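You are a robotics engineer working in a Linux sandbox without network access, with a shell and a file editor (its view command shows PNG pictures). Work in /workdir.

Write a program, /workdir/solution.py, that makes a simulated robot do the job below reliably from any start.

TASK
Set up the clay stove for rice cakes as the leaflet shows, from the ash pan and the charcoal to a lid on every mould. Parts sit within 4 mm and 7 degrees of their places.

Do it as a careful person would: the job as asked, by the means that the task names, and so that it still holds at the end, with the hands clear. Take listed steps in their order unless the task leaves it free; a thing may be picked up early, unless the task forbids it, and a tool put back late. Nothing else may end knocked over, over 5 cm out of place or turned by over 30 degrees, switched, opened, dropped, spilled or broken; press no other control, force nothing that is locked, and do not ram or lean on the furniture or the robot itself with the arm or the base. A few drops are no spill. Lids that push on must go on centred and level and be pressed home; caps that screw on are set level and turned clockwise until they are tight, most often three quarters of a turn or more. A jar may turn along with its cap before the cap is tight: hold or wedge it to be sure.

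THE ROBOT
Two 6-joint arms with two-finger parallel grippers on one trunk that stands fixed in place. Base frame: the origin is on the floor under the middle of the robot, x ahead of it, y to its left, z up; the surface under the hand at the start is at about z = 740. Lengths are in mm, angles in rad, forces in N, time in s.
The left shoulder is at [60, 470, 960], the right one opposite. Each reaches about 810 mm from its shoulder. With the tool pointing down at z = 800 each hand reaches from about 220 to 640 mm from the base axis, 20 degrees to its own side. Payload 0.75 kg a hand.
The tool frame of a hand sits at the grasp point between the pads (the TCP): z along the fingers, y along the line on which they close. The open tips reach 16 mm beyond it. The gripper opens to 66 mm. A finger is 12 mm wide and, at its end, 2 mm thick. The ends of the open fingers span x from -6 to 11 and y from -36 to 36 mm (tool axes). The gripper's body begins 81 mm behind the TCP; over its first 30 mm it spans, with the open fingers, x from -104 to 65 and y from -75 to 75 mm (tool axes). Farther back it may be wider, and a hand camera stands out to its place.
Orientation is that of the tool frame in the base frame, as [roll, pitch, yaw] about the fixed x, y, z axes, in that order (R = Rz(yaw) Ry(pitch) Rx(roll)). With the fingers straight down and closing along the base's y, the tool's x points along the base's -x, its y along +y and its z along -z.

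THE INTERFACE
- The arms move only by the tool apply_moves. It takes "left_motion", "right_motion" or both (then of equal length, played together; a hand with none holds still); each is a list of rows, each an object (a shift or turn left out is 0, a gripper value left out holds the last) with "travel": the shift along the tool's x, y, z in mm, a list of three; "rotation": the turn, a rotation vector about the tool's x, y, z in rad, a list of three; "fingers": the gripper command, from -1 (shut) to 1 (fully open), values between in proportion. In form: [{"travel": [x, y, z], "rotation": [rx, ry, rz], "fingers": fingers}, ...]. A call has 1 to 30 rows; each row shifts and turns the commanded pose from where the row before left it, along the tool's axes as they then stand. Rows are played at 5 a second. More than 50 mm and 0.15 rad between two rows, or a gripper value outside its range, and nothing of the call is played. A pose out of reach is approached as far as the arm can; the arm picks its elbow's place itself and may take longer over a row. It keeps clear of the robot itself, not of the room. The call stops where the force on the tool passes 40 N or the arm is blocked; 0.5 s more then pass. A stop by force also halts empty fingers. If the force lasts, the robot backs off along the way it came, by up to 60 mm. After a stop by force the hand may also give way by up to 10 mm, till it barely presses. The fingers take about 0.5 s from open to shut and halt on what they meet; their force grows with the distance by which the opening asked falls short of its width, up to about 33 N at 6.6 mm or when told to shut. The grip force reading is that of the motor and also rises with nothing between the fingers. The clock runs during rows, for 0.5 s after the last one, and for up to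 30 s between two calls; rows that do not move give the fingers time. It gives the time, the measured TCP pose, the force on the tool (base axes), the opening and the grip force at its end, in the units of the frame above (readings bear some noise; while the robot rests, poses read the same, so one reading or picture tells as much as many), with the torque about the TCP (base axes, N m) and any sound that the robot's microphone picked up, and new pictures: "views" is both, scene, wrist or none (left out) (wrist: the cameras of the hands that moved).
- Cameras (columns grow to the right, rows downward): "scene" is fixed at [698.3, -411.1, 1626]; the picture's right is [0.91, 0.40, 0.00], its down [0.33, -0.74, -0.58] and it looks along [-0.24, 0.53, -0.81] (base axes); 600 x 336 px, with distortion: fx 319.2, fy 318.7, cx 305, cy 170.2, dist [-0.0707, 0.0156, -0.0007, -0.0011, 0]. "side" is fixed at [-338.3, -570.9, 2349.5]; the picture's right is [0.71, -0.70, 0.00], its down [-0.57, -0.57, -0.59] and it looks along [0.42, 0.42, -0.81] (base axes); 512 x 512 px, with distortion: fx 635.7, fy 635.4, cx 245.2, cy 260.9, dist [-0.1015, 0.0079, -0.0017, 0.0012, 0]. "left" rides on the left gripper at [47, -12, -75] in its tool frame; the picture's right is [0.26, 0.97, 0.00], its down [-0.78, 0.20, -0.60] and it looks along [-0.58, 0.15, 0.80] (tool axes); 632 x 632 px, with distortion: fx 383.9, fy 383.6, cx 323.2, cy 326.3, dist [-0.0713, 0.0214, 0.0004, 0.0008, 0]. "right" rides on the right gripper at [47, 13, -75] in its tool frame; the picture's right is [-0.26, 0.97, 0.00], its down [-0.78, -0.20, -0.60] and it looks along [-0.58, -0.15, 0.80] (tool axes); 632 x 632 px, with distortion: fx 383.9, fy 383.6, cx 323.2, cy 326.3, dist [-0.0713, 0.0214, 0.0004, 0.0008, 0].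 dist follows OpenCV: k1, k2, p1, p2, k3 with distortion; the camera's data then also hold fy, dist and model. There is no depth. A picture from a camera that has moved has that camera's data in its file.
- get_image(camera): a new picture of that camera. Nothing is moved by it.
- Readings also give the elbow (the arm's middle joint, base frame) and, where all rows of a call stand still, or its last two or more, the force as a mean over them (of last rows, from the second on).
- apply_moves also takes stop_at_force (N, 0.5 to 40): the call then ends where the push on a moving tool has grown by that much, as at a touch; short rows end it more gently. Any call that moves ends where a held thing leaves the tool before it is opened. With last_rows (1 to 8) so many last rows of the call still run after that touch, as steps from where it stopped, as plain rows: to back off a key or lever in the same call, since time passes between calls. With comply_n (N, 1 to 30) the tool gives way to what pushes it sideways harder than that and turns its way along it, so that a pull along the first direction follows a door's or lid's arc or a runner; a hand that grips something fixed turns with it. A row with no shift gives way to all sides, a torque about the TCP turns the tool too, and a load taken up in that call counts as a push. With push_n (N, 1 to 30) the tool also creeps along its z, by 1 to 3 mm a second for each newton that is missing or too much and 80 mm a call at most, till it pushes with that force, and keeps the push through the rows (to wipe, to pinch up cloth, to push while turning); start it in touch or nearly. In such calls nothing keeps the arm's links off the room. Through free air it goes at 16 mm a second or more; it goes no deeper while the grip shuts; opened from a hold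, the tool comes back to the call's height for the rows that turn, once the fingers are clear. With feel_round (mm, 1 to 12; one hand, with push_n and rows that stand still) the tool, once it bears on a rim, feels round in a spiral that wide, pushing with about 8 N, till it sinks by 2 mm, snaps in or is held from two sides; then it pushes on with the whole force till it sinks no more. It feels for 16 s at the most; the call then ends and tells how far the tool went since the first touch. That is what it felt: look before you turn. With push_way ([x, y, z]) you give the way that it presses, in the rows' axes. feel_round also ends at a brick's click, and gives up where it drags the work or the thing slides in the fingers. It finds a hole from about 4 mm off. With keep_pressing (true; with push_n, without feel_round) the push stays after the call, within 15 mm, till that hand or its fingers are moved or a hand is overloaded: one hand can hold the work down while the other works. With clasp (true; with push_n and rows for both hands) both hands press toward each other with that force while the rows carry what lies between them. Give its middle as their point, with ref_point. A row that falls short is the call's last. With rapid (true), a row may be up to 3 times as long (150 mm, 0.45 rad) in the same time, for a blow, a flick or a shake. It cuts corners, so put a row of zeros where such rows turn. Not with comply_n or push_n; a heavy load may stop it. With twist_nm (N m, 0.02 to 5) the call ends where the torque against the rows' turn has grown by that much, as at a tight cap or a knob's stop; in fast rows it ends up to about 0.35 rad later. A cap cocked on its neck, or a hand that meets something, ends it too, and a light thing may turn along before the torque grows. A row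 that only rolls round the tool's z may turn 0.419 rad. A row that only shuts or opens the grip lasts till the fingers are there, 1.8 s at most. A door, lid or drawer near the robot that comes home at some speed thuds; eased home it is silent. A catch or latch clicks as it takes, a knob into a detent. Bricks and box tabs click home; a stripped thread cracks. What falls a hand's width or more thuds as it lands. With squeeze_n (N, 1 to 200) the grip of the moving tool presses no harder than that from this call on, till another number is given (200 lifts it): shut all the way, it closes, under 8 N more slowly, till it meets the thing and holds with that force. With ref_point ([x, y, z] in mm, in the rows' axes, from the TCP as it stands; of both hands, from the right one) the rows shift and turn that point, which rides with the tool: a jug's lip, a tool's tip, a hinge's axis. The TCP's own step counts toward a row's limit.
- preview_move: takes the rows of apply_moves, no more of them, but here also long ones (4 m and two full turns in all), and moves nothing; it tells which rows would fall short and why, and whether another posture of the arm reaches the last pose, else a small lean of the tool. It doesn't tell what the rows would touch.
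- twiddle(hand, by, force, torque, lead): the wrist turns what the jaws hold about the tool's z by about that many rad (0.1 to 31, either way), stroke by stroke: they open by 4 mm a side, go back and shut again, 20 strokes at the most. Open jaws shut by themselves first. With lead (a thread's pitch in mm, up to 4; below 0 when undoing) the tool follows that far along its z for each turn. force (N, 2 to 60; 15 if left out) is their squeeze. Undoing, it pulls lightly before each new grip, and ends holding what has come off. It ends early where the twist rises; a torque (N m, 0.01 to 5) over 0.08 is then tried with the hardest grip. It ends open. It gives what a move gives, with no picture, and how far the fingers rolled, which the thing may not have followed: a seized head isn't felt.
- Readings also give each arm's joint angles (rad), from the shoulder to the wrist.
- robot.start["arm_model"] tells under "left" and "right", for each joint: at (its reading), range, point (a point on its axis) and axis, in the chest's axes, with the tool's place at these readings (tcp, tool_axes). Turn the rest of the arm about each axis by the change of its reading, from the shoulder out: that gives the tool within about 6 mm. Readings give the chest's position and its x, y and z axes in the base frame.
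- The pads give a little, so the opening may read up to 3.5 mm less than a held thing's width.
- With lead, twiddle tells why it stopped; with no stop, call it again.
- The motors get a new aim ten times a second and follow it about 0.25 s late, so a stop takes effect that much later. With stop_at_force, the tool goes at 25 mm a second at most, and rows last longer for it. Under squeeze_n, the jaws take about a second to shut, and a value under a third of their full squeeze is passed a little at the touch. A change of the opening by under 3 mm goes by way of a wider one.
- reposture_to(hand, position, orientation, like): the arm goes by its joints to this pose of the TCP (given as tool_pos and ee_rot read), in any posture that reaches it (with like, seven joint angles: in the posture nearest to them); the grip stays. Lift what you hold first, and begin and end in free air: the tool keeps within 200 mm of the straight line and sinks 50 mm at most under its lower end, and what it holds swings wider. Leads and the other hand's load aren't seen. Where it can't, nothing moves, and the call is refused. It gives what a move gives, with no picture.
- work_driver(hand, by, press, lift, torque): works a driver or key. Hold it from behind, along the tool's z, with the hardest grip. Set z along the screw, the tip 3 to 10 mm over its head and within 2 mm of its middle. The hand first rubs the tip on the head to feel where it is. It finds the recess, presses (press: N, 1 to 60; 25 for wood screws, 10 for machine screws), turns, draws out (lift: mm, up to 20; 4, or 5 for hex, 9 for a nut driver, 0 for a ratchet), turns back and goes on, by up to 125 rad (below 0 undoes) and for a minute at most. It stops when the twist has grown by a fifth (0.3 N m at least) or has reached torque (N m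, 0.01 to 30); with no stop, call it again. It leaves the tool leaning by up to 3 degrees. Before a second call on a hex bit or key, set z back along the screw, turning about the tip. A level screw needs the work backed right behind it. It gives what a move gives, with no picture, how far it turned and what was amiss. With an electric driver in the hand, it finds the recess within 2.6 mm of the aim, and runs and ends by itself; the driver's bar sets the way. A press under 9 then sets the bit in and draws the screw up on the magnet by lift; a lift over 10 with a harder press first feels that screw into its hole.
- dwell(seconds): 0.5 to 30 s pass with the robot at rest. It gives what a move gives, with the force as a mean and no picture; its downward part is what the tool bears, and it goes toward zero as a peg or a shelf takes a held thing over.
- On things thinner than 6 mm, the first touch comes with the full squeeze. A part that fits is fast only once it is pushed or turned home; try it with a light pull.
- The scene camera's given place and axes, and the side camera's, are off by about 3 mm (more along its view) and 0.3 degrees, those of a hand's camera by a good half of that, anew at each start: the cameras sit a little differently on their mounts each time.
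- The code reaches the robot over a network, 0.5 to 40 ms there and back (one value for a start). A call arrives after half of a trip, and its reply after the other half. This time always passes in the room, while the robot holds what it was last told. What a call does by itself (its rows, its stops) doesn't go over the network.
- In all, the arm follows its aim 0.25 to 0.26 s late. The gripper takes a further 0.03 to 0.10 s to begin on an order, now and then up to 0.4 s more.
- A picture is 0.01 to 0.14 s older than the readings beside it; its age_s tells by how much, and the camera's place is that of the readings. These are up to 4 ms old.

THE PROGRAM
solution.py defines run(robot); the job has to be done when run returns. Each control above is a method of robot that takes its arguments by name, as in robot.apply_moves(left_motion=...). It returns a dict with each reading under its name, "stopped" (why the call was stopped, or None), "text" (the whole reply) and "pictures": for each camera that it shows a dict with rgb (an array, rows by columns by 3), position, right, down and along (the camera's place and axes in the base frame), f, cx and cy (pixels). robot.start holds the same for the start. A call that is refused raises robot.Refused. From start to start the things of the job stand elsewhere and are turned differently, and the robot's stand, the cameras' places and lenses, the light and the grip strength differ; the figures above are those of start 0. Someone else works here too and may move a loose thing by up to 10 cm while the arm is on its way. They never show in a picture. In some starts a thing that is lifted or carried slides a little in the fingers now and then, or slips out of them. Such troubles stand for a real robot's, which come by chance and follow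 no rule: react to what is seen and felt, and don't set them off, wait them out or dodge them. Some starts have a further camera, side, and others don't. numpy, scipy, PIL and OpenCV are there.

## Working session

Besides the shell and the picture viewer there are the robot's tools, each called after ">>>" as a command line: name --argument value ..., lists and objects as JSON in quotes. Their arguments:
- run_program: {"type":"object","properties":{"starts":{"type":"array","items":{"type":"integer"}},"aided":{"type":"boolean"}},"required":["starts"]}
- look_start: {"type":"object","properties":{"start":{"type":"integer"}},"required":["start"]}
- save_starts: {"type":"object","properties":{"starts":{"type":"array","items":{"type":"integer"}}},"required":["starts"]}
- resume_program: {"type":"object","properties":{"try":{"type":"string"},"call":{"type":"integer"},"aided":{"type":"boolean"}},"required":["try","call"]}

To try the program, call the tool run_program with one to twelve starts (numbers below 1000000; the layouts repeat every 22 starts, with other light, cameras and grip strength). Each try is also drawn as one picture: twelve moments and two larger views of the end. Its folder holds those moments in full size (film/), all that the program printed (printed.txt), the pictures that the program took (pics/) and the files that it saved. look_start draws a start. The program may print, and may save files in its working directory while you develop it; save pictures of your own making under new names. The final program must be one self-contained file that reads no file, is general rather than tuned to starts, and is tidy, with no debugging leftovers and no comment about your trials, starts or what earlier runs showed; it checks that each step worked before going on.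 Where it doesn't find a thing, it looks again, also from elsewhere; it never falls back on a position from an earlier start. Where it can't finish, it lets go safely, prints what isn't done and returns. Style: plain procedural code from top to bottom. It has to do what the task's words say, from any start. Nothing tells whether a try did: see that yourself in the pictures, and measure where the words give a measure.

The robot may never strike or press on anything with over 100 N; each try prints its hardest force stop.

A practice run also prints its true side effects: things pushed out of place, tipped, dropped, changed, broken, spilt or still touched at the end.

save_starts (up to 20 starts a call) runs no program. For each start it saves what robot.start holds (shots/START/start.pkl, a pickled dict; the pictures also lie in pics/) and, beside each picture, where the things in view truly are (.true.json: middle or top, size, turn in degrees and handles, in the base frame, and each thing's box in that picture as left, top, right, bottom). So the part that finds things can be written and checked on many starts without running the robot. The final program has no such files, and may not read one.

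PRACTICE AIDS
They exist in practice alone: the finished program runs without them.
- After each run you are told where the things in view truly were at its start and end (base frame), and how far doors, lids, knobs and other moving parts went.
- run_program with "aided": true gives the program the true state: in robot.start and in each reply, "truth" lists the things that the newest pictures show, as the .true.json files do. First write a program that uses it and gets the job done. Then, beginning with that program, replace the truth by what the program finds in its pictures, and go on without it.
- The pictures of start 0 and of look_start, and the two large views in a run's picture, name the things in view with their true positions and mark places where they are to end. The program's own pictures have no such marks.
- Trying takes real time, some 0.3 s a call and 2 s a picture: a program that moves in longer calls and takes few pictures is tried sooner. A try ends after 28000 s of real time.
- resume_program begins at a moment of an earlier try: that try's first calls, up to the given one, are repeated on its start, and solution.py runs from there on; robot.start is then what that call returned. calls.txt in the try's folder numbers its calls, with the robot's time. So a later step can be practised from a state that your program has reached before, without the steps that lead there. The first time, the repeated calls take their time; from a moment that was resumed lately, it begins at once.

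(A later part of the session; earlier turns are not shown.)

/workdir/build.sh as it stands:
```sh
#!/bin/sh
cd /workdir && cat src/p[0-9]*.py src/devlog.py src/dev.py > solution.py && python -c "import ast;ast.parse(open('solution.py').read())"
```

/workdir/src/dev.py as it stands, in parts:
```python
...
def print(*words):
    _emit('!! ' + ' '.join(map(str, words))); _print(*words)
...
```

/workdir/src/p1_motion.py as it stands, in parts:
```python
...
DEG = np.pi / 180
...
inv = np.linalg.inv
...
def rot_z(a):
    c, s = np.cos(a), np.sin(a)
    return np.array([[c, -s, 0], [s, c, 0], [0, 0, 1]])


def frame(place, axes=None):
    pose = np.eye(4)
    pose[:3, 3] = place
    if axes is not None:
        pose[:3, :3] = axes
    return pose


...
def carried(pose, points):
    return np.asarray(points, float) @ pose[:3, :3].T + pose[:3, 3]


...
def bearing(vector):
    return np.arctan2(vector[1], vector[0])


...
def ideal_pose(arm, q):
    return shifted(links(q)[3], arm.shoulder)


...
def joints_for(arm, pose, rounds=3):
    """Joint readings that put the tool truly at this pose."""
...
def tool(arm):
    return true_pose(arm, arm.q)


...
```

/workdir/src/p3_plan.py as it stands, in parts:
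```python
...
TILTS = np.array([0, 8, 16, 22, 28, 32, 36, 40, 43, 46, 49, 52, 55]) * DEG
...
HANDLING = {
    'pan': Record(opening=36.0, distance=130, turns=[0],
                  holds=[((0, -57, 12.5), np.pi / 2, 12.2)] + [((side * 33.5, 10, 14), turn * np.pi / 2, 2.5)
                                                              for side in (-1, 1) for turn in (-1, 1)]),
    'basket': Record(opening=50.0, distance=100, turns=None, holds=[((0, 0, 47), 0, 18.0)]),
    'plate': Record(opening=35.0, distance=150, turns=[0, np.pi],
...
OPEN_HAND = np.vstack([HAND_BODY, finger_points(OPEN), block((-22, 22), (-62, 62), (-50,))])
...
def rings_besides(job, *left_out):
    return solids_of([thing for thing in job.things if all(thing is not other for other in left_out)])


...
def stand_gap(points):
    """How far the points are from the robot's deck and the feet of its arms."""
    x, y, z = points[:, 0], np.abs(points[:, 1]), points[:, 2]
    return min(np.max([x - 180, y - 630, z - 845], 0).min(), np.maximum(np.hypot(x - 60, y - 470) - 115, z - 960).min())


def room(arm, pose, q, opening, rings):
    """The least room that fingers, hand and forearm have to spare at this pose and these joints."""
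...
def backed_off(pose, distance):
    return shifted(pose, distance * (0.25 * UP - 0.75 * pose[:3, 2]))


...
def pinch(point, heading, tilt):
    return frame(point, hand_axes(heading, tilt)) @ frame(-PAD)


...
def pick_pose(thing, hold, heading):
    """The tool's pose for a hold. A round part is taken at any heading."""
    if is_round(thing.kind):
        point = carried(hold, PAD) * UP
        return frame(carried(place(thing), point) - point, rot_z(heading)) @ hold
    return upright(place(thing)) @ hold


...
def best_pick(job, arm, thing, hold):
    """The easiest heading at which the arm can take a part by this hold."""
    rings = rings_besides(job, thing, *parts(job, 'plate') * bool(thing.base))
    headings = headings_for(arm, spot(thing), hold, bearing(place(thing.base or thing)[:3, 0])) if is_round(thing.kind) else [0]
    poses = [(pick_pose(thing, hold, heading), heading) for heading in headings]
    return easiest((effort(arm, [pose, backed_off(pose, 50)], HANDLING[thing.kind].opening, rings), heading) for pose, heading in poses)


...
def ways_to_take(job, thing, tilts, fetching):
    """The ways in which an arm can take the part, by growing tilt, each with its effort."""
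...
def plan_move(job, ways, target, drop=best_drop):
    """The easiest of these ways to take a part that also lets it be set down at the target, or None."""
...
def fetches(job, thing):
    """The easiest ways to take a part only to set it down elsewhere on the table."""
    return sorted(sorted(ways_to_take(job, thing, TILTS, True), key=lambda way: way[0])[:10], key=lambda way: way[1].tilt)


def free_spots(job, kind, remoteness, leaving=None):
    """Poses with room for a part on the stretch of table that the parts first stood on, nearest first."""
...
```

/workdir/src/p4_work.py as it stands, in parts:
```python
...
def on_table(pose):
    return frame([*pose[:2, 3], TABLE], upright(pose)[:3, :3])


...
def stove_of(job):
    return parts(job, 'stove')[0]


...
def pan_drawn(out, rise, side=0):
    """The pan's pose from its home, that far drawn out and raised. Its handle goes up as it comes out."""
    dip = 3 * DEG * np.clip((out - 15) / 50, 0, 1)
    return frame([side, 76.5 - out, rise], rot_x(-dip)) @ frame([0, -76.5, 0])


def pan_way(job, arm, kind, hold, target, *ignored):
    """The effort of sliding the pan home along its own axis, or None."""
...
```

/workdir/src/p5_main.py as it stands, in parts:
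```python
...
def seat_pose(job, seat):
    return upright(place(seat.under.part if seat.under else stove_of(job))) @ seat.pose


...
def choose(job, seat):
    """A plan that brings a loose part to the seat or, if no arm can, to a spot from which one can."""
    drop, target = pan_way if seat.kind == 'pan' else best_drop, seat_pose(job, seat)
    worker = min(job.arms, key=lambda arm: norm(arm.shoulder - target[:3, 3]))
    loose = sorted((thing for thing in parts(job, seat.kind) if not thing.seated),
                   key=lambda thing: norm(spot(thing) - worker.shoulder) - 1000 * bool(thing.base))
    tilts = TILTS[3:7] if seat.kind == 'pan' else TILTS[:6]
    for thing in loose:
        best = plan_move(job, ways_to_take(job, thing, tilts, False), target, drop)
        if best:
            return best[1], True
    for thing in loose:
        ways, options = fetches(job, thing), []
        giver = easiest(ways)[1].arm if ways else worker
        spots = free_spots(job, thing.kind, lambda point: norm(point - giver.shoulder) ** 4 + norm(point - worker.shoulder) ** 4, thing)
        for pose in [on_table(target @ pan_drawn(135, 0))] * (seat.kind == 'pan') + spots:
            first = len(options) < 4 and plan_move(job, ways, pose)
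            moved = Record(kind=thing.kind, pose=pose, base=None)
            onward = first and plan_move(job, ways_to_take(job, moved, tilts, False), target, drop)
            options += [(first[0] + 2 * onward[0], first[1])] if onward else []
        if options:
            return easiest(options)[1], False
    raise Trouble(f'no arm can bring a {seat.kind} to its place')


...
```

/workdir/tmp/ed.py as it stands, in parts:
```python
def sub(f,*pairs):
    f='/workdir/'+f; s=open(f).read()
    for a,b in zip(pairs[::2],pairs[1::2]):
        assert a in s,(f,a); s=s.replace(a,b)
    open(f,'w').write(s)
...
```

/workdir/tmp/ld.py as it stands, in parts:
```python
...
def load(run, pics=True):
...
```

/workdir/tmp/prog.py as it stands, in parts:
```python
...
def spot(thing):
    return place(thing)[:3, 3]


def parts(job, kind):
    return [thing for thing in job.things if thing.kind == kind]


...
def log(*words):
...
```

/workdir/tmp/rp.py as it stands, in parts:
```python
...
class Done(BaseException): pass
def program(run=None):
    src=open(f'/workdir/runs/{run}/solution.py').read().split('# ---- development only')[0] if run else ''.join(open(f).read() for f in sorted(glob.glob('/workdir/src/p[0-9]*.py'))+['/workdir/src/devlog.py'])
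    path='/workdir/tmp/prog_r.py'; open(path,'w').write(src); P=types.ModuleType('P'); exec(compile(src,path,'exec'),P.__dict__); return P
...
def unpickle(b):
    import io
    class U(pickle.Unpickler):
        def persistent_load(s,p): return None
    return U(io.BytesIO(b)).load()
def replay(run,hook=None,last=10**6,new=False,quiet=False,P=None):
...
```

```bash
cd /workdir && cat > tmp/st.py <<'E'
# loads a saved job state into the current sources
import sys; sys.path.insert(0,'/workdir/tmp')
from rp import *
P=program(); P._emit=print
def state(run,call=None):
    S=pickle.load(open(f'/workdir/runs/{run}/states.pkl','rb')); call=max(S) if call is None else call
    return unpickle(S[call])
globals().update({k:v for k,v in P.__dict__.items() if not k.startswith('__') and k not in('run','load')})
E
cat > tmp/t40.py <<'E'
from st import *
job=state('013_start0')
pan=parts(job,'pan')[0]; print(spot(pan),bearing(pan.pose[:3,0])/DEG)
for t in job.things: print(t.kind,np.round(spot(t)),round(bearing(t.pose[:3,0])/DEG))
seat=job.seats[0]; target=seat_pose(job,seat)
for tilt in TILTS[:8]:
    hold=pinch(*HANDLING['pan'].holds[0][:2],tilt); arm=job.arms[0]
    print(round(tilt/DEG),best_pick(job,arm,pan,hold),pan_way(job,arm,'pan',hold,target,pan))
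    pose=pick_pose(pan,hold,0)
    for p in (pose,backed_off(pose,50)):
        q=joints_for(arm,p); print('    ',np.round(q,2),room(arm,p,q,36,rings_besides(job,pan)),stand_gap(carried(p,OPEN_HAND)),stand_gap(carried(ideal_pose(arm,q),OPEN_HAND)))
ways=fetches(job,pan); print([(round(c),w.arm.name,round(w.tilt/DEG),w.width) for c,w in ways])
print(plan_move(job,ways,on_table(target@pan_drawn(135,0))))
print(len(free_spots(job,'pan',lambda p:0,pan)))
E
cd tmp && python t40.py
```

```text
[262.19 490.08 740.  ] -7.316459849463599
plate [481. 601. 740.] 103
basket [253. 688. 740.] 0
pan [262. 490. 740.] -7
stove [479. 300. 740.] -135
mould [257. 262. 740.] 0
mould [329.  -8. 740.] 0
mould [344.  80. 740.] 0
lid [246. 163. 740.] 0
lid [498.  63. 740.] 0
lid [231.  71. 740.] 0
mould [ 259. -111.  740.] 0
mould [617. -88. 740.] 0
mould [461. -52. 740.] 0
mould [ 388. -228.  740.] 0
lid [ 380. -143.  740.] 0
lid [ 509. -203.  740.] 0
lid [ 293. -199.  740.] 0
lid [241. -24. 740.] 0
0 None None
     [-0.16  0.14  2.66  0.03  0.3  -1.59] -0.5008498734356408 -0.5008498734356408 5.702419018231865
     [-0.16 -0.09  2.63  0.03  0.56 -1.59] 9.253548580376133 9.253548580376133 17.843129405428755
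8 None None
     [-0.31  0.15  2.65  0.39  0.35 -2.07] -3.9845458540306993 -3.9845458540306993 3.6409647709850503
     [-0.33 -0.07  2.62  0.26  0.59 -1.94] 7.993566809879255 7.993566809879255 17.00579862780799
16 None None
     [-0.44  0.19  2.62  0.61  0.45 -2.4 ] -5.49842193116848 -5.49842193116848 1.3788511591628776
     [-0.49 -0.02  2.59  0.43  0.67 -2.24] 9.446317415965837 9.446317415965837 16.676731393815373
22 None (np.float64(66.19258773623292), 0.0)
     [-0.53  0.23  2.6   0.7   0.54 -2.57] -6.5581458948676925 -6.5581458948676925 -0.07571741478966487
     [-0.59  0.04  2.56  0.52  0.74 -2.41] 6.498223702251295 6.498223702251295 15.13484203610463
28 None (np.float64(49.71781284046159), 0.0)
     [-0.61  0.29  2.56  0.75  0.63 -2.69] -7.540029183054116 -7.540029183054116 -2.5550605662643875
     [-0.68  0.11  2.53  0.58  0.82 -2.54] 5.415279966762597 5.415279966762597 13.727162591102683
32 None (np.float64(36.58688835251545), 0.0)
     [-0.66  0.33  2.54  0.77  0.7  -2.75] -9.428236697450558 -9.428236697450558 -3.678384632386212
     [-0.73  0.16  2.5   0.6   0.87 -2.61] 4.741472441325698 4.741472441325698 12.87864765592036
36 None (np.float64(32.050143687860604), 0.0)
     [-0.71  0.37  2.51  0.78  0.76 -2.8 ] -10.131895108264757 -10.131895108264757 -4.427482382761497
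     [-0.78  0.21  2.47  0.62  0.93 -2.67] 4.110046753676386 4.110046753676386 12.104571085588702
40 None (np.float64(58.137924815853246), 0.0)
     [-0.74  0.41  2.48  0.78  0.82 -2.85] -10.78352914541324 -10.78352914541324 -5.10268921257898
     [-0.82  0.27  2.44  0.64  0.98 -2.73] 3.524079146294241 3.524079146294241 6.509116626077116
[(24, 'left', 0, 2.5), (28, 'left', 0, 2.5), (34, 'left', 8, 2.5), (39, 'left', 8, 2.5), (45, 'left', 16, 2.5), (45, 'left', 16, 2.5), (52, 'left', 22, 2.5), (53, 'left', 22, 2.5), (59, 'left', 28, 2.5), (61, 'left', 28, 2.5)]
(np.float64(46.567058728695244), namespace(arm=namespace(name='left', shoulder=array([ 60., 470., 960.]), errors=array([-0.01,  0.  , -0.  , -0.02,  0.04, -0.03, -0.  ,  0.  ,  0.  , -0.  ,  0.  , -0.  ,  0.  ,  0.  ,  0.  ,  0.  , -0.  , -0.  , -0.  , -0.  , -2.5 ,  2.16, -3.75, -0.01, -0.  , -1.16,
        0.25,  0.17,  0.09, -0.43, -0.  , -0.  ,  0.2 ,  0.22, -0.14,  0.  , -0.  , -0.  ]), held=None, grasp=None, lag=array([[-0.  ,  0.  ,  0.  ,  0.  ,  0.  ],
       [-0.01,  0.01, -0.  ,  0.  , -0.02],
       [ 0.  ,  0.  , -0.  ,  0.  , -0.02],
       [ 0.  ,  0.  , -0.  ,  0.  , -0.03],
       [-0.01,  0.01,  0.  ,  0.  , -0.03],
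       [-0.  ,  0.  ,  0.  ,  0.  ,  0.  ]]), lag_doubt=array([[[ 0., -0.,  0.,  0.,  0.],
        [-0.,  0.,  0.,  0.,  0.],
        [ 0.,  0.,  0.,  0.,  0.],
        [ 0.,  0.,  0.,  0.,  0.],
        [ 0.,  0.,  0.,  0.,  0.]],

       [[ 0., -0., -0.,  0.,  0.],
        [-0.,  0.,  0., -0.,  0.],
        [-0.,  0.,  0., -0.,  0.],
        [ 0., -0., -0.,  0.,  0.],
        [ 0.,  0.,  0.,  0.,  0.]],

       [[ 0.,  0., -0.,  0.,  0.],
        [ 0.,  0.,  0., -0.,  0.],
        [-0.,  0.,  0., -0.,  0.],
        [ 0., -0., -0.,  0.,  0.],
        [ 0.,  0.,  0.,  0.,  0.]],

       [[ 0., -0.,  0.,  0.,  0.],
        [-0.,  0., -0., -0.,  0.],
        [ 0., -0.,  0.,  0.,  0.],
        [ 0., -0.,  0.,  0.,  0.],
        [ 0.,  0.,  0.,  0.,  0.]],

       [[ 0., -0., -0.,  0.,  0.],
        [-0.,  0.,  0., -0.,  0.],
        [-0.,  0.,  0.,  0.,  0.],
        [ 0., -0.,  0.,  0.,  0.],
        [ 0.,  0.,  0.,  0.,  0.]],

       [[ 0., -0., -0., -0.,  0.],
        [-0.,  0., -0., -0.,  0.],
        [-0., -0.,  0., -0.,  0.],
        [-0., -0., -0.,  0.,  0.],
        [ 0.,  0.,  0.,  0.,  0.]]]), going=array([ 1., -1., -1.,  1.,  1.,  1.]), adrift=False, white=array([161.07, 146.44, 129.25], dtype=float32), mount=array([[  0.26,  -0.78,  -0.58,  47.4 ],
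       [  0.97,   0.2 ,   0.15, -12.81],
       [ -0.  ,  -0.6 ,   0.8 , -76.7 ],
       [  0.  ,   0.  ,   0.  ,   1.  ]]), mount_known=True, looked_from=array([[  -0.71,    0.71,    0.  ,  422.6 ],
       [   0.71,    0.71,   -0.  ,  332.81],
       [  -0.  ,   -0.  ,   -1.  , 1151.78],
       [   0.  ,    0.  ,    0.  ,    1.  ]]), view=None, parked=False, failed_at=[array([[  -0.71,    0.71,    0.  ,  422.95],
       [   0.71,    0.71,   -0.01,  333.62],
       [  -0.01,   -0.  ,   -1.  , 1152.29],
       [   0.  ,    0.  ,    0.  ,    1.  ]]), array([[  -0.71,    0.71,    0.  ,  422.95],
       [   0.71,    0.71,   -0.01,  333.62],
       [  -0.01,   -0.  ,   -1.  , 1152.29],
       [   0.  ,    0.  ,    0.  ,    1.  ]]), array([[  -0.71,    0.71,    0.  ,  422.95],
       [   0.71,    0.71,   -0.01,  333.62],
       [  -0.01,   -0.  ,   -1.  , 1152.29],
       [   0.  ,    0.  ,    0.  ,    1.  ]]), array([[  -0.71,    0.71,    0.  ,  422.95],
       [   0.71,    0.71,   -0.01,  333.62],
       [  -0.01,   -0.  ,   -1.  , 1152.29],
       [   0.  ,    0.  ,    0.  ,    1.  ]]), array([[  -0.71,    0.71,    0.  ,  422.95],
       [   0.71,    0.71,   -0.01,  333.62],
       [  -0.01,   -0.  ,   -1.  , 1152.29],
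       [   0.  ,    0.  ,    0.  ,    1.  ]])], q=array([-0.36,  0.18,  1.01,  0.02,  1.91,  0.45]), opening=66.1, command=array([-0.36,  0.14,  1.01,  0.03,  1.91,  0.45])), thing=namespace(kind='pan', mass=0.15, pose=array([[  0.99,   0.13,   0.  , 262.19],
       [ -0.13,   0.99,   0.  , 490.08],
       [ -0.  ,  -0.  ,   1.  , 740.  ],
       [  0.  ,   0.  ,   0.  ,   1.  ]]), base=None, sightings=2, misses=0, seen=None, seated=False, covered=False, found=None), hold=array([[-0. ,  1. ,  0. , 33.5],
       [ 1. ,  0. ,  0. ,  7. ],
       [ 0. ,  0. , -1. , 25. ],
       [ 0. ,  0. ,  0. ,  1. ]]), width=2.5, heading=0, tilt=np.float64(0.0), turn=0, target=array([[ -0.71,   0.71,   0.  , 332.43],
       [ -0.71,  -0.71,   0.  , 447.15],
       [  0.  ,   0.  ,   1.  , 740.  ],
       [  0.  ,   0.  ,   0.  ,   1.  ]])))
24
```

```bash
cd /workdir && cat tmp/ed.py && python - <<'E'
import sys; sys.path.insert(0,'tmp')
from ed import *
sub('src/p5_main.py','''            moved = Record(kind=thing.kind, pose=pose, base=None)
            onward = first and plan_move(job, ways_to_take(job, moved, tilts, False), target, drop)
''','''            moved = Record(kind=thing.kind, pose=pose, base=None)
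            then = Record(arms=job.arms, things=[moved if other is thing else other for other in job.things])
            onward = first and plan_move(then, ways_to_take(then, moved, tilts, False), target, drop)
''')
E
./build.sh; cat > tmp/t40.py <<'E'
from st import *
job=state('013_start0')
for a in job.arms: a.failed_at=[]
plan,direct=choose(job,job.seats[0]); print(direct,plan.arm.name,plan.tilt/DEG,plan.target[:3,3])
E
cd tmp && python t40.py; cat ../runs/013_start0/calls.txt | tail -5 | cut -c1-200
```

```text
def sub(f,*pairs):
    f='/workdir/'+f; s=open(f).read()
    for a,b in zip(pairs[::2],pairs[1::2]):
        assert a in s,(f,a); s=s.replace(a,b)
    open(f,'w').write(s)
def between(f,a,b,new):
    f='/workdir/'+f; s=open(f).read(); i=s.index(a); j=s.index(b,i+1) if b else len(s); open(f,'w').write(s[:i]+new+s[j:])
False left 0.0 [285. 520. 740.]
27 63.1 s apply_moves
28 64.0 s apply_moves
29 65.4 s apply_moves
30 68.2 s apply_moves
31 70.7 s apply_moves
```

```bash
cd /workdir && cat > tmp/res.py <<'E'
import sys,pickle
S=pickle.load(open(f'/workdir/runs/{sys.argv[1]}/states.pkl','rb')); print(sorted(S))
if len(sys.argv)>2: open('/workdir/tmp/resume.pkl','wb').write(S[int(sys.argv[2])])
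E
python tmp/res.py 013_start0 31
```

```text
[10, 31]
```

>>> resume_program --try "013_start0" --call 31 --aided true

```text
start 0: the program crashed; ended at 1186 s after 490 calls; force stops 0; side effects: none; picture: runs/014_start0/film.png
truly, at the start (base frame, mm): clay stove middle [486.0, 277.0, 800.0], turned -85.0 degrees; ash pan middle [273.0, 493.0, 756.0], turned -6.0 degrees; charcoal basket middle [261.0, 692.0, 768.0], turned 138.0 degrees; mould plate middle [491.0, 609.0, 745.0], turned -77.0 degrees; clay mould middle [270.0, 266.0, 751.0], turned -61.0 degrees; mould lid middle [258.0, -22.0, 757.0], turned -52.0 degrees; clay mould middle [278.0, -109.0, 751.0], turned -95.0 degrees; mould lid middle [260.0, 166.0, 757.0], turned -103.0 degrees; clay mould middle [346.0, -4.0, 751.0], turned -86.0 degrees; mould lid middle [399.0, -139.0, 757.0], turned -101.0 degrees; clay mould middle [360.0, 84.0, 751.0], turned -92.0 degrees; mould lid middle [313.0, -196.0, 757.0], turned -81.0 degrees; clay mould middle [479.0, -47.0, 751.0], turned -42.0 degrees; mould lid middle [514.0, 69.0, 757.0], turned -90.0 degrees; clay mould middle [635.0, -81.0, 751.0], turned -171.0 degrees; mould lid middle [529.0, -198.0, 757.0], turned 41.0 degrees
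truly, at the end (base frame, mm): clay stove middle [485.0, 262.0, 800.0], turned -161.0 degrees; ash pan middle [462.0, 332.0, 764.0], turned -163.0 degrees; charcoal basket middle [484.0, 262.0, 812.0], turned 71.0 degrees; mould plate middle [486.0, 259.0, 857.0], turned -161.0 degrees; clay mould middle [488.0, 260.0, 861.0], turned -27.0 degrees; mould lid middle [465.0, 324.0, 884.0], turned 102.0 degrees; clay mould middle [420.0, 272.0, 861.0], turned 14.0 degrees; mould lid middle [487.0, 260.0, 884.0], turned 20.0 degrees; clay mould middle [465.0, 324.0, 861.0], turned -54.0 degrees; mould lid middle [399.0, -139.0, 757.0], turned -101.0 degrees; clay mould middle [532.0, 310.0, 861.0], turned -58.0 degrees; mould lid middle [313.0, -196.0, 757.0], turned -81.0 degrees; clay mould middle [442.0, 207.0, 861.0], turned -99.0 degrees; mould lid middle [421.0, 274.0, 884.0], turned -146.0 degrees; clay mould middle [554.0, 246.0, 861.0], turned -99.0 degrees; mould lid middle [529.0, -198.0, 757.0], turned 41.0 degrees
the pan did not go into the opening
the pan did not go into the opening
the lid slipped out of the fingers
not found: lid
not found: lid
the right arm was stopped: out of reach
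not found: lid
clock 1186.4 calls 491
Traceback (most recent call last):
  File "solution.py", line 1618, in run
    set_up(job)
    ~~~~~~^^^^^
  File "solution.py", line 1542, in set_up
    fill(job, seat)
    ~~~~^^^^^^^^^^^
  File "solution.py", line 1536, in fill
    raise Trouble(f'no {seat.kind} could be seated')
<run_path>.Trouble: no lid could be seated
```

```bash
cd /workdir && cut -c1-170 runs/014_start0/dev.txt
```

```text
0 turn wanted [88.  0.] now 108.0
1 take L t0 [] pan [257 490 740] S0.94 clock 76
5   hold L t1 [-0.4 -0.8 -0.3 -0.   1.  -0.2] S0.87 op 2.4 []
6   hold L t1 [-0.5 -0.6 -0.4  0.1  1.2 -0.4] S0.77 op 2.4 []
10 turn wanted [57.  0.] now 77.0
11 rehearse L t29 [st62]
12 take L t32 [] pan [286 520 740] S0.99 clock 102
18   hold L t32 [-0.8  0.4  0.5 -0.5  0.2 -0.1] S0.80 op 13.5 []
20   hold L t29 [-0.5  0.6  0.1 -0.7  0.2 -0.2] S0.70 op 13.4 [] miss:mould
21   hold L t29 [-0.5  0.6  0.1 -0.7  0.2 -0.2] UNSEEN op 13.4 [] miss:mould
23   in 0 3 [-1.5 -6.8 -3.1] [-16.0, 12.4, 5.4]
29   in 3 3 [ 1.4 -8.1 -4. ] [-20.4, 10.9, 5.1]
35   in -3 3 [-0.5 -7.7 -2.9] [-17.4, 10.6, 4.0]
40   in 0 6 [-2.4 -8.  -3.1] [-17.1, 11.5, 4.9]
42   in 0 0 [-1.2 -7.  -3.2] [-16.3, 11.7, 3.9]
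48   in 5.5 4 [-2.4 -7.3 -2. ] [-16.8, 12.4, 4.7]
52   in -5.5 4 [-1.9 -5.9 -2. ] [-14.6, 7.8, 4.0]
52 !! the pan did not go into the opening
54   hold L t34 [-0.6  0.2 -0.8 -1.5  0.1 -0.1] S0.71 op 13.2 [] miss:mould
59 turn wanted [ 63. -35.] now 92.0
71 drag -38.0 turned -26.5 shift [-13. -40.] from home [ -6. -16.]
71 turn wanted [33.  0.] now 53.0
72 rehearse L t29 [st55]
73 take L t32 [st69] miss:lid pan [325 459 740] S0.97 clock 198
78   hold L t32 [-1.2 -1.4 -0.2 -0.9  0.2  0.9] S0.90 op 13.5 [] miss:mould,lid
79   hold L t30 [ 0.9 -1.  -0.5 -1.  -0.  -0.1] S0.74 op 13.5 [] miss:mould,lid
80   hold L t30 [ 1.  -1.1 -0.6 -1.  -0.1 -0.7] S0.74 op 13.5 [] miss:mould,lid
82   in 0 3 [-2.1 -9.8 -0.3] [-0.7, 14.1, -5.9]
84   in 3 3 [ -1.6 -13.7  -1.5] [-4.5, 17.3, -6.6]
88   in -3 3 [ -2.5 -13.3  -1.5] [-0.1, 19.2, -6.7]
90   in 0 6 [ -0.7 -13.2  -2.7] [-6.1, 18.0, 4.5]
96   in 0 0 [ -5.2 -12.7   0. ] [-1.6, 16.3, -7.7]
100   in 5.5 4 [ -3.4 -13.1  -1.3] [-0.5, 18.1, -6.1]
102   in -5.5 4 [ -4.3 -12.5  -1.9] [0.0, 16.1, -6.4]
102 !! the pan did not go into the opening
105   hold L t32 [ 1.5 -2.8  2.1  0.5 -0.5 -1.3] S0.79 op 13.4 [] miss:mould,lid
111 turn wanted [48.  0.] now 68.0
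112 rehearse L t29 [st58]
113 take L t32 [] pan [347 442 740] S0.99 clock 267
118   hold L t32 [ 0.2  0.7  0.6 -0.3 -0.7  0.3] S0.94 op 13.0 []
120   hold L t30 [ 0.2  0.7  0.6 -0.3 -0.7  0.3] UNSEEN op 13.0 []
121   hold L t29 [-1.3  0.1  1.8  2.7  1.1  1.1] S0.61 op 13.0 []
123   in 0 3 [ -5.4 -15.1   0.4] [-7.2, 19.0, -2.0]
126   in 3 3 [ -2.9 -15.5   0.5] [-2.4, 21.2, -0.5]
128   in -3 3 [ -2.1 -15.6   0. ] [0.2, 19.3, -2.0]
130   in 0 6 [ -1.3 -14.8  -0.1] [-0.9, 21.0, -2.1]
136   in 0 0 [ -3.2 -15.   -1.5] [-11.8, 17.7, 4.4]
142   in 5.5 4 [-2.3 -9.5 -1.1] [-9.0, 10.5, 3.6]
145   in -5.5 4 [ 1.3  0.4 -1.4] [1.5, 1.2, 1.8]
146   home [-3.7 -1.3  0.7] [-15.0, 6.2, 6.7]
149   sits pan [-3.6 -3.   1.5] lean 0.6 turn -2.8 L t29 [st61 pa96] S0.96
150 take L t0 [] basket [250 687 740] S0.76 clock 320
155   hold L t1 [ 0.8  0.3  0.5  0.4 -0.7 -0.2] S0.93 op 16.9 []
156   hold L t1 [ 0.9  0.1 -3.   0.2 -0.7 -0.2] S0.56 op 17.2 []
160   down [-1.5 -0.  -1.3]
163   sits basket [ 0.7 -0.8 -4.8] lean 0.4 turn 0.0 L t1 [st60 ba59] S0.60
164 take L t0 [] plate [479 599 741] S0.92 clock 343
168   hold L t0 [-0.9  1.5 -2.4  0.7 -0.7 -2. ] S0.88 op 19.1 []
169   hold L t1 [-0.9  1.5 -2.4  0.7 -0.7 -2. ] UNSEEN op 19.1 []
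175   down [ 0.3 -1.5  1.3]
178   sits plate [-0.5  1.1  2. ] lean 0.4 turn -0.1 L t1 [st98 pl72] S0.72
179 take L t0 [] mould [255 260 740] S0.90 clock 365
183   hold L t0 [-0.8 -0.6  1.5 -1.1  0.3  0.3] S0.89 op 55.0 []
184   hold L t1 [-0.9 -0.7  2.1 -1.3  0.   0.3] S0.81 op 55.0 [pl75]
186   down [ 1.1 -0.3  1.6]
189   sits mould [1.  0.1 2.6] lean 1.8 turn 0.0 L t1 [st94 pl70 mo88] S0.89
190 take L t0 [] mould [343  78 740] S0.91 clock 383
194   hold L t0 [-0.8 -0.4  2.3 -0.5  0.1  0.1] S0.77 op 55.4 []
195   hold L t0 [-1.1 -0.5  2.9 -0.8  0.4  0.1] S0.70 op 55.4 [mo83]
199   down [ 0.6 -1.2  1.4]
202   sits mould [ 0.  -0.8  2.2] lean 1.3 turn 0.0 L t1 [st98 pl64 mo85 mo84] S0.84
203 take L t0 [] mould [327 -10 740] S0.88 clock 404
207   hold L t0 [-0.3 -0.4  2.6 -1.   0.2  0.1] S0.87 op 55.8 []
208   hold L t1 [-0.5 -0.5  3.1 -1.2 -0.3  0.1] S0.74 op 55.8 [st98 pl70 mo94]
211   down [ 0.8 -0.5  1.7]
214   sits mould [-0.2 -0.3  2.5] lean 1.7 turn 0.0 L t1 [st98 pl72 mo80 mo87 mo88] S0.89
215 take L t22 [] mould [ 258 -114  740] S0.96 clock 426
219   hold L t22 [-1.9 -0.1  0.9  0.1 -0.4 -0. ] S0.89 op 56.7 []
220   hold L t22 [-2.4 -0.1  1.5  0.3 -0.6  0. ] S0.77 op 56.7 [st98 pl73 mo71]
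223   down [ 0.6 -1.2  1.4]
226   sits mould [-0.1 -0.2  2.5] lean 0.0 turn 0.0 L t21 [st98 mo80 mo77 mo81 mo92] S0.93
227 take L t28 [] mould [459 -54 740] S0.98 clock 447
233   hold L t28 [-3.3 -0.3 -1.7 -0.1 -0.   0.2] S0.88 op 55.5 []
234   hold L t28 [-3.9 -0.4 -1.4 -0.2  0.2  0.2] S0.85 op 55.5 [pl68 mo84]
238   down [ 0.3 -0.2  0.3]
241   sits mould [ 0.  -0.2  1.7] lean 0.6 turn 0.0 L t28 [st100 mo93 mo100 mo87] S0.88
243 take R t0 [] mould [ 391 -231  740] S0.91 clock 475
249   hold R t0 [-1.9  0.3  1.7  0.3  0.6  0.1] S0.87 op 56.8 []
250   hold R t0 [-1.9  0.3  1.7  0.4  0.3  0.1] S0.88 op 56.8 []
256 take L t0 [] mould [314  21 740] S0.91 clock 501
260   hold L t0 [-1.7 -0.6  0.6 -1.3  0.3  0. ] S0.87 op 57.0 []
261   hold L t1 [-2.3 -0.7  1.4 -1.2  1.   0.1] S0.68 op 57.0 [mo92 mo92]
263   down [0.1 0.6 1.8]
266   sits mould [-0.4  0.2  2.9] lean 1.8 turn 0.0 L t1 [st92 mo78 mo93 mo84] S0.84
268 take R t32 [] mould [619 -88 740] S0.97 clock 526
272   hold R t32 [ 1.2  0.2 -0.2 -0.2 -0.6  0. ] S0.86 op 56.2 []
273   hold R t31 [ 1.1  0.2 -0.2 -0.1 -0.4  0. ] S0.84 op 56.2 [] miss:stove
279 take L t0 [] mould [313  79 740] S0.90 clock 550
283   hold L t0 [-1.5 -0.5  1.9 -0.5  0.5 -0.1] S0.89 op 55.9 []
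284   hold L t1 [-1.8 -0.5  2.5 -0.8  1.1 -0.1] S0.76 op 55.8 [mo65 mo89 mo87]
289   down [-0.4 -0.6  2.1]
292   sits mould [-0.2 -1.   2.1] lean 1.3 turn 0.0 L t2 [st96 mo62 mo85 mo86 mo87] S0.88
293 take L t0 [] lid [245 160 740] S0.88 clock 574
297   hold L t0 [ 0.5  0.2 -1.   0.  -0.2  0.3] S0.73 op 16.2 []
298   hold L t0 [ 0.4  0.2 -0.3 -0.5  1.   0.3] S0.69 op 16.2 [st100 mo86 mo77 mo77 mo76 mo96]
302   down [ 0.7  0.1 -2. ]
305   sits lid [-0.2 -0.1 -2.6] lean 1.4 turn 0.0 L t1 [st98 mo90 mo82 mo79 mo72 mo80 li83] S0.84
306 take L t0 [] lid [231  68 740] S0.97 clock 598
311   hold L t0 [ 1.1  0.  -0.4  0.1 -0.8 -0.4] S0.78 op 16.6 []
313   hold L t1 [ 1.1  0.  -0.4  0.1 -0.8 -0.4] UNSEEN op 16.6 [mo63 mo77 mo90 li71]
315   down [ 0.9 -0.1 -1.2]
318   sits lid [ 0.5 -0.2 -2.1] lean 0.5 turn 0.0 L t1 [st98 mo80 mo70 li73 li83] S0.84
319 take L t0 [] lid [242 -27 740] S0.94 clock 624
324   hold L t0 [ 0.9  0.1  1.7  0.3 -0.4 -0. ] S0.74 op 16.4 []
326   hold L t1 [ 0.9  0.1  1.7  0.3 -0.4 -0. ] UNSEEN op 16.4 [st95 mo93 mo73]
329   down [-0.8  0.  -1.8]
332   sits lid [ 0.2  0.4 -1.3] lean 1.4 turn 0.0 L t1 [st98 mo89 mo76 mo90 li97 li77] S0.78
333 take L t28 [] lid [498  62 739] S0.75 clock 648
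337   hold L t28 [-0.2  0.2 -1.   0.  -0.1 -0. ] S0.81 op 16.9 []
338   hold L t28 [-0.2  0.2 -1.   0.  -0.1 -0. ] UNSEEN op 16.9 [st92 mo97 mo93]
341   down [ 0.3  0.4 -1.3]
344   sits lid [ 0.4  0.5 -1.3] lean 0.1 turn 0.0 UNSEEN
346 take L t0 [st100 mo81 mo81 mo82 li64 li67 li80] lid [405 267 865] S0.81 clock 669
352 !! the lid slipped out of the fingers
396 !! not found: lid
438 !! not found: lid
446 !! the right arm was stopped: out of reach
490 !! not found: lid
```

View /workdir/runs/014_start0/film.png

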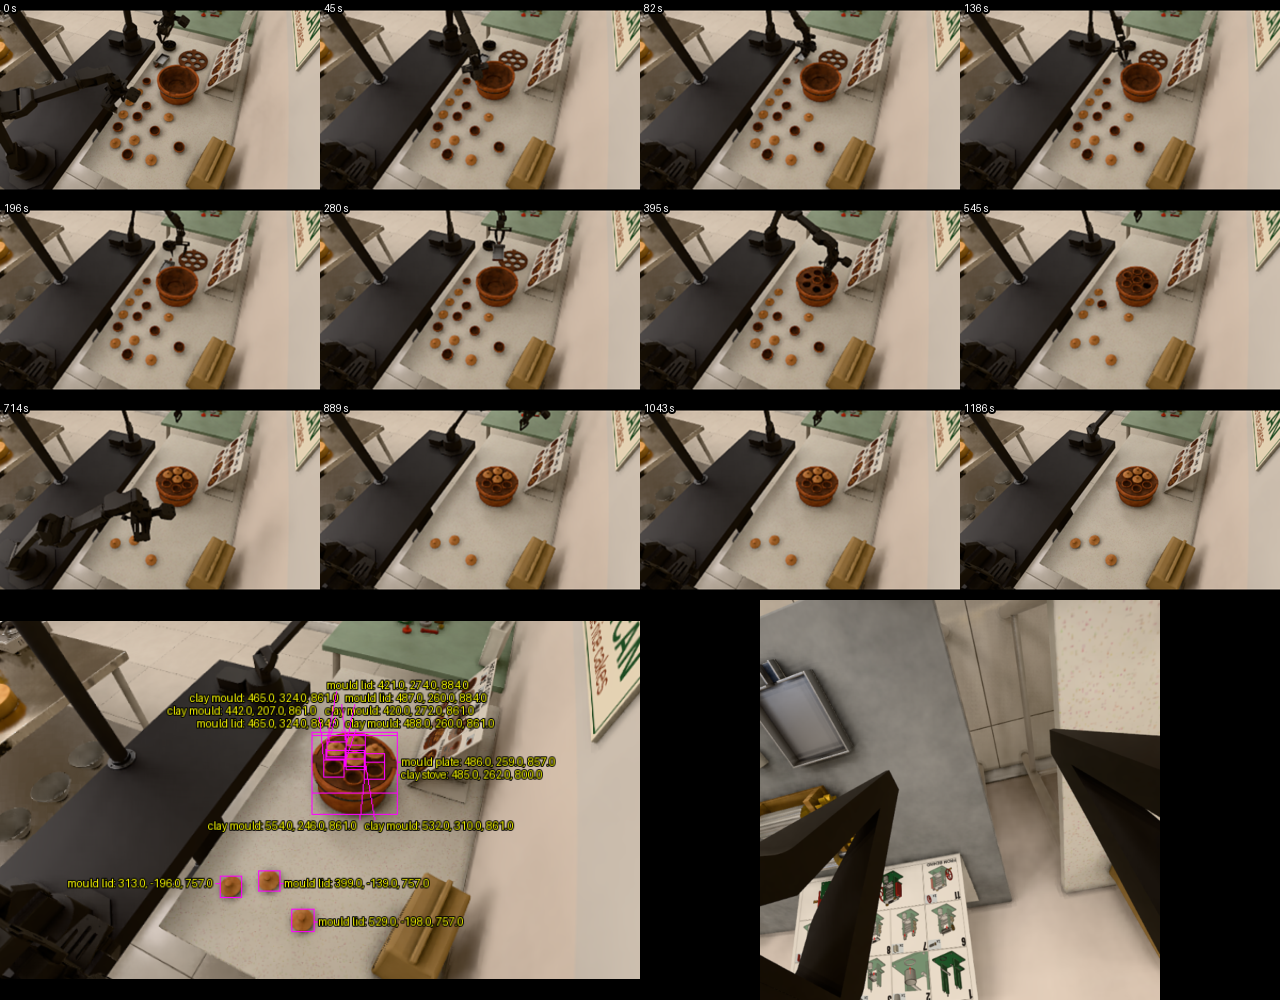

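```bash
cd /workdir && cat tmp/ld.py | head -40; cat > tmp/t41.py <<'E'
from ld import *
L=load('014_start0'); print(L[21][2]['truth'][:2]); print(L[23][2]['text'][:900])
E
cd tmp; python t41.py; ls ../runs/014_start0 ../runs/014_start0/pics | head -30
```

```text
import pickle, glob, os, numpy as np, cv2
from PIL import Image
def load(run, pics=True):
    log = pickle.load(open(f'/workdir/runs/{run}/log.pkl', 'rb'))
    if pics:
        H = {}
        for f in glob.glob(f'/workdir/runs/{run}/pics/*.png'):
            if f.endswith(('left.png', 'right.png', 'scene.png', 'side.png')):
                a = np.array(Image.open(f).convert('RGB')); H[int(a[::7, ::7].astype(np.int64).sum())] = (a, f)
        for _, _, r in log:
            for c, p in r['pictures'].items():
                if p['hash'] in H: p['rgb'], p['file'] = H[p['hash']]
    return log
def montage(ims, cols=3, size=520, out='/workdir/tmp/m.png'):
    ims = [cv2.resize(i, (size, int(size * i.shape[0] / i.shape[1])), interpolation=cv2.INTER_AREA if i.shape[1] > size else cv2.INTER_CUBIC) for i in ims]
    h = max(i.shape[0] for i in ims); ims = [np.pad(i, ((0, h - i.shape[0]), (0, 0), (0, 0))) for i in ims]
    while len(ims) % cols: ims.append(np.zeros_like(ims[0]))
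    Image.fromarray(np.vstack([np.hstack(ims[i:i + cols]) for i in range(0, len(ims), cols)]).astype(np.uint8)).save(out)
def scatter(x, y, c=None, xr=None, yr=None, size=(280, 300), xt=None, title=''):
    w, h = size; im = np.full((h, w, 3), 255, np.uint8); x = np.asarray(x, float); y = np.asarray(y, float)
    xr = xr or (x.min(), x.max()); yr = yr or (y.min(), y.max()); fx = lambda v: int(30 + (v - xr[0]) / (xr[1] - xr[0] + 1e-9) * (w - 40)); fy = lambda v: int(h - 18 - (v - yr[0]) / (yr[1] - yr[0] + 1e-9) * (h - 30))
    for v, l in (xt or [(v, '%.3g' % v) for v in np.linspace(*xr, 5)]): cv2.line(im, (fx(v), 0), (fx(v), h - 16), (220,) * 3); cv2.putText(im, str(l), (fx(v) - 10, h - 4), 0, .35, (0, 0, 0))
    for v in np.linspace(*yr, 5): cv2.line(im, (28, fy(v)), (w, fy(v)), (220,) * 3); cv2.putText(im, '%.2g' % v, (0, fy(v) + 3), 0, .35, (0, 0, 0))
    c = np.zeros(len(x)) if c is None else np.asarray(c, float); col = cv2.applyColorMap((255 * (c - c.min()) / (np.ptp(c) + 1e-9)).astype(np.uint8)[None], cv2.COLORMAP_JET)[0][:, ::-1]
    for a, b, k in zip(x, y, col): cv2.circle(im, (fx(a), fy(b)), 2, tuple(int(v) for v in k), -1)
    cv2.putText(im, title, (35, 10), 0, .4, (0, 0, 0)); return im
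[{'name': 'clay stove', 'centre': [493.0, 305.0, 800.0], 'size': [253.0, 253.0, 121.0], 'yaw': -134.0, 'tilt': 0, 'foot_top_z': [740.0, 861.0]}, {'name': 'ash pan', 'centre': [348.0, 443.0, 769.0], 'size': [84.0, 155.0, 32.0], 'yaw': -135.0, 'tilt': 3, 'foot_top_z': [749.0, 789.0]}]
clock: 121.1
left_tool_pos: [310.5, 478.7, 775.3]
left_ee_rot: [3.103, 0.449, 2.314]
left_force: [-16.0, 12.4, 5.4]
left_wrist_torque: [-0.3, -0.02, -0.56]
left_opening: 13.1
left_grip_force: 33.2
left_joint angles: [-0.346, 0.19, 0.0, 2.672, 1.431, 0.398, -2.541]
left_elbow: [169.5, 511.0, 1244.4]
right_tool_pos: [319.1, -488.8, 1041.4]
right_ee_rot: [3.126, 0.004, 3.086]
right_force: [1.4, 0.1, -0.2]
right_wrist_torque: [-0.04, -0.01, -0.04]
right_opening: 65.6
right_grip_force: 0.2
right_joint angles: [-0.086, -0.328, 0.0, 1.972, 0.016, 1.494, -0.031]
right_elbow: [22.2, -468.3, 1264.2]
left joints allow a turn about the tool's z of: [0.524, -5.585]
chest position: [0.0, 0.2, 959.9]
chest axes: [[1.0, 0.0, 0.0002], [0.0, 1.0, -0.0003], [-0.0002, 0.0003, 1.0]]
../runs/014_start0:
calls.txt
dev.txt
film
film.png
log.pkl
pics
printed.txt
solution.py
states.pkl

../runs/014_start0/pics:
042_left.json
042_left.png
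043_left.json
043_left.png
048_left.json
048_left.png
050_left.json
050_left.png
055_left.json
055_left.png
056_left.json
056_left.png
058_left.json
058_left.png
065_left.json
065_left.png
069_left.json
069_left.png
```

```bash
cd /workdir && cat > tmp/t42.py <<'E'
from rp import *
run=sys.argv[1]; lo,hi=int(sys.argv[2]),int(sys.argv[3]); last={}
def hook(P,pic,job,v):
    R=job.robot; tr={t['name']:t for t in R.log[R.i][2].get('truth',[])}; last.update(tr)
    if R.i>hi: raise Done()
    if R.i<lo: return
    a=v.arm; st=P.stove_of(job); s=last['clay stove']; S=P.frame([*s['centre'][:2],740],P.rot_z(s['yaw']*P.DEG))
    e=lambda T:np.round(np.r_[T[:3,3],P.bearing(T[:3,0])/P.DEG],1)
    out=f"{R.i} p{pic} stove true {s['centre'][:2]} {s['yaw']} est {e(st.pose)[[0,1,3]]} {'S' if st.seen is v else '-'}"
    if a.held and 'ash pan' in tr:
        p=tr['ash pan']; E=P.inv(st.pose)@P.tool(a)@a.grasp; out+=f" pan true {np.round(P.carried(P.inv(S),p['centre']),1)} {p['yaw']-s['yaw']} tilt {p['tilt']} est {np.round(P.carried(E,[0,0,16]),1)} {P.bearing(E[:3,0])/P.DEG:.1f} pitch {np.arcsin(E[2,1])/P.DEG:.1f} {'S' if a.held.seen is v else '-'}"
    print(out)
replay(run,hook,quiet=True)
E
cd tmp; python t42.py 014_start0 10 150
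```

```text
10 p55 stove true [493.0, 305.0] -134.0 est [ 476.5  299.9 -134.9] -
11 p56 stove true [493.0, 305.0] -134.0 est [ 476.6  299.3 -135. ] S
12 p58 stove true [493.0, 305.0] -134.0 est [ 476.5  299.1 -135. ] -
18 p65 stove true [493.0, 305.0] -134.0 est [ 476.5  299.1 -135. ] - pan true [ -24.9 -292.4   52. ] 134.0 tilt 0 est [ -22.1 -292.4   52. ] 135.2 pitch -0.4 S
20 p69 stove true [493.0, 305.0] -134.0 est [ 476.5  299.2 -134.9] - pan true [   1.2 -214.3   73. ] -1.0 tilt 2 est [   1.5 -211.3   72.4] -0.4 pitch -3.3 S
21 p70 stove true [493.0, 305.0] -134.0 est [ 476.5  299.2 -134.9] - pan true [   1.5 -200.2   29. ] -1.0 tilt 3 est [   1.9 -197.3   29.1] -0.1 pitch -3.2 -
the pan did not go into the opening
54 p108 stove true [497.0, 302.0] -135.0 est [ 476.5  299.2 -134.9] - pan true [  -3.5 -228.4   51. ] -44.0 tilt 1 est [  -6.7 -219.8   50.7] -44.5 pitch 0.1 S
58 p113 stove true [497.0, 302.0] -135.0 est [ 481.3  294.8 -134.9] S
59 p114 stove true [497.0, 302.0] -135.0 est [ 481.1  296.3 -134.8] S
60 p115 stove true [497.0, 302.0] -135.0 est [ 480.8  295.6 -135.2] S
70 p127 stove true [485.0, 262.0] -161.0 est [ 468.2  255.7 -161.6] S
71 p128 stove true [485.0, 262.0] -161.0 est [ 468.1  255.5 -161.7] S
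72 p129 stove true [485.0, 262.0] -161.0 est [ 468.6  255.2 -161.8] S
73 p131 stove true [485.0, 262.0] -161.0 est [ 468.8  255.4 -161.8] S
78 p136 stove true [485.0, 262.0] -161.0 est [ 468.8  255.4 -161.8] - pan true [  72.6 -240.7   50. ] -18.0 tilt 0 est [  72.  -238.6   50.8] -17.3 pitch -0.8 S
79 p137 stove true [485.0, 262.0] -161.0 est [ 468.8  255.4 -161.8] - pan true [   0.1 -214.7   73. ] -1.0 tilt 2 est [   1.4 -212.6   72.4] -1.0 pitch -3.1 S
80 p139 stove true [485.0, 262.0] -161.0 est [ 468.8  255.4 -161.8] - pan true [  -2.3 -197.    32. ] 0.0 tilt 2 est [  -0.2 -194.8   31.1] -0.8 pitch -3.2 S
the pan did not go into the opening
105 p166 stove true [485.0, 262.0] -161.0 est [ 468.8  255.4 -161.8] - pan true [  60.9 -210.3   57. ] 115.0 tilt 6 est [  60.9 -208.3   54. ] 114.9 pitch 0.9 S
109 p171 stove true [485.0, 262.0] -161.0 est [ 468.8  254.1 -161.8] -
110 p172 stove true [485.0, 262.0] -161.0 est [ 468.7  253.9 -161.9] -
111 p173 stove true [485.0, 262.0] -161.0 est [ 468.9  254.  -161.8] -
112 p174 stove true [485.0, 262.0] -161.0 est [ 470.   252.  -161.6] S
113 p176 stove true [485.0, 262.0] -161.0 est [ 470.   252.  -161.6] -
118 p181 stove true [485.0, 262.0] -161.0 est [ 470.   252.  -161.6] - pan true [  55.7 -219.1   51. ] 117.0 tilt 0 est [  54.9 -220.9   52.3] 117.9 pitch -0.3 S
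120 p184 stove true [485.0, 262.0] -161.0 est [ 470.   252.  -161.6] - pan true [  -1.1 -212.2   67. ] 0.0 tilt 7 est [  -1.7 -211.6   72.7] 0.5 pitch -2.8 -
121 p185 stove true [485.0, 262.0] -161.0 est [ 470.   252.  -161.6] - pan true [   1.3 -192.9   26. ] -1.0 tilt 8 est [  -0.8 -195.    32.5] 0.5 pitch -0.4 S
149 p215 stove true [485.0, 262.0] -161.0 est [ 469.2  254.3 -160.2] S
150 p216 stove true [485.0, 262.0] -161.0 est [ 469.1  254.2 -160.3] -
```

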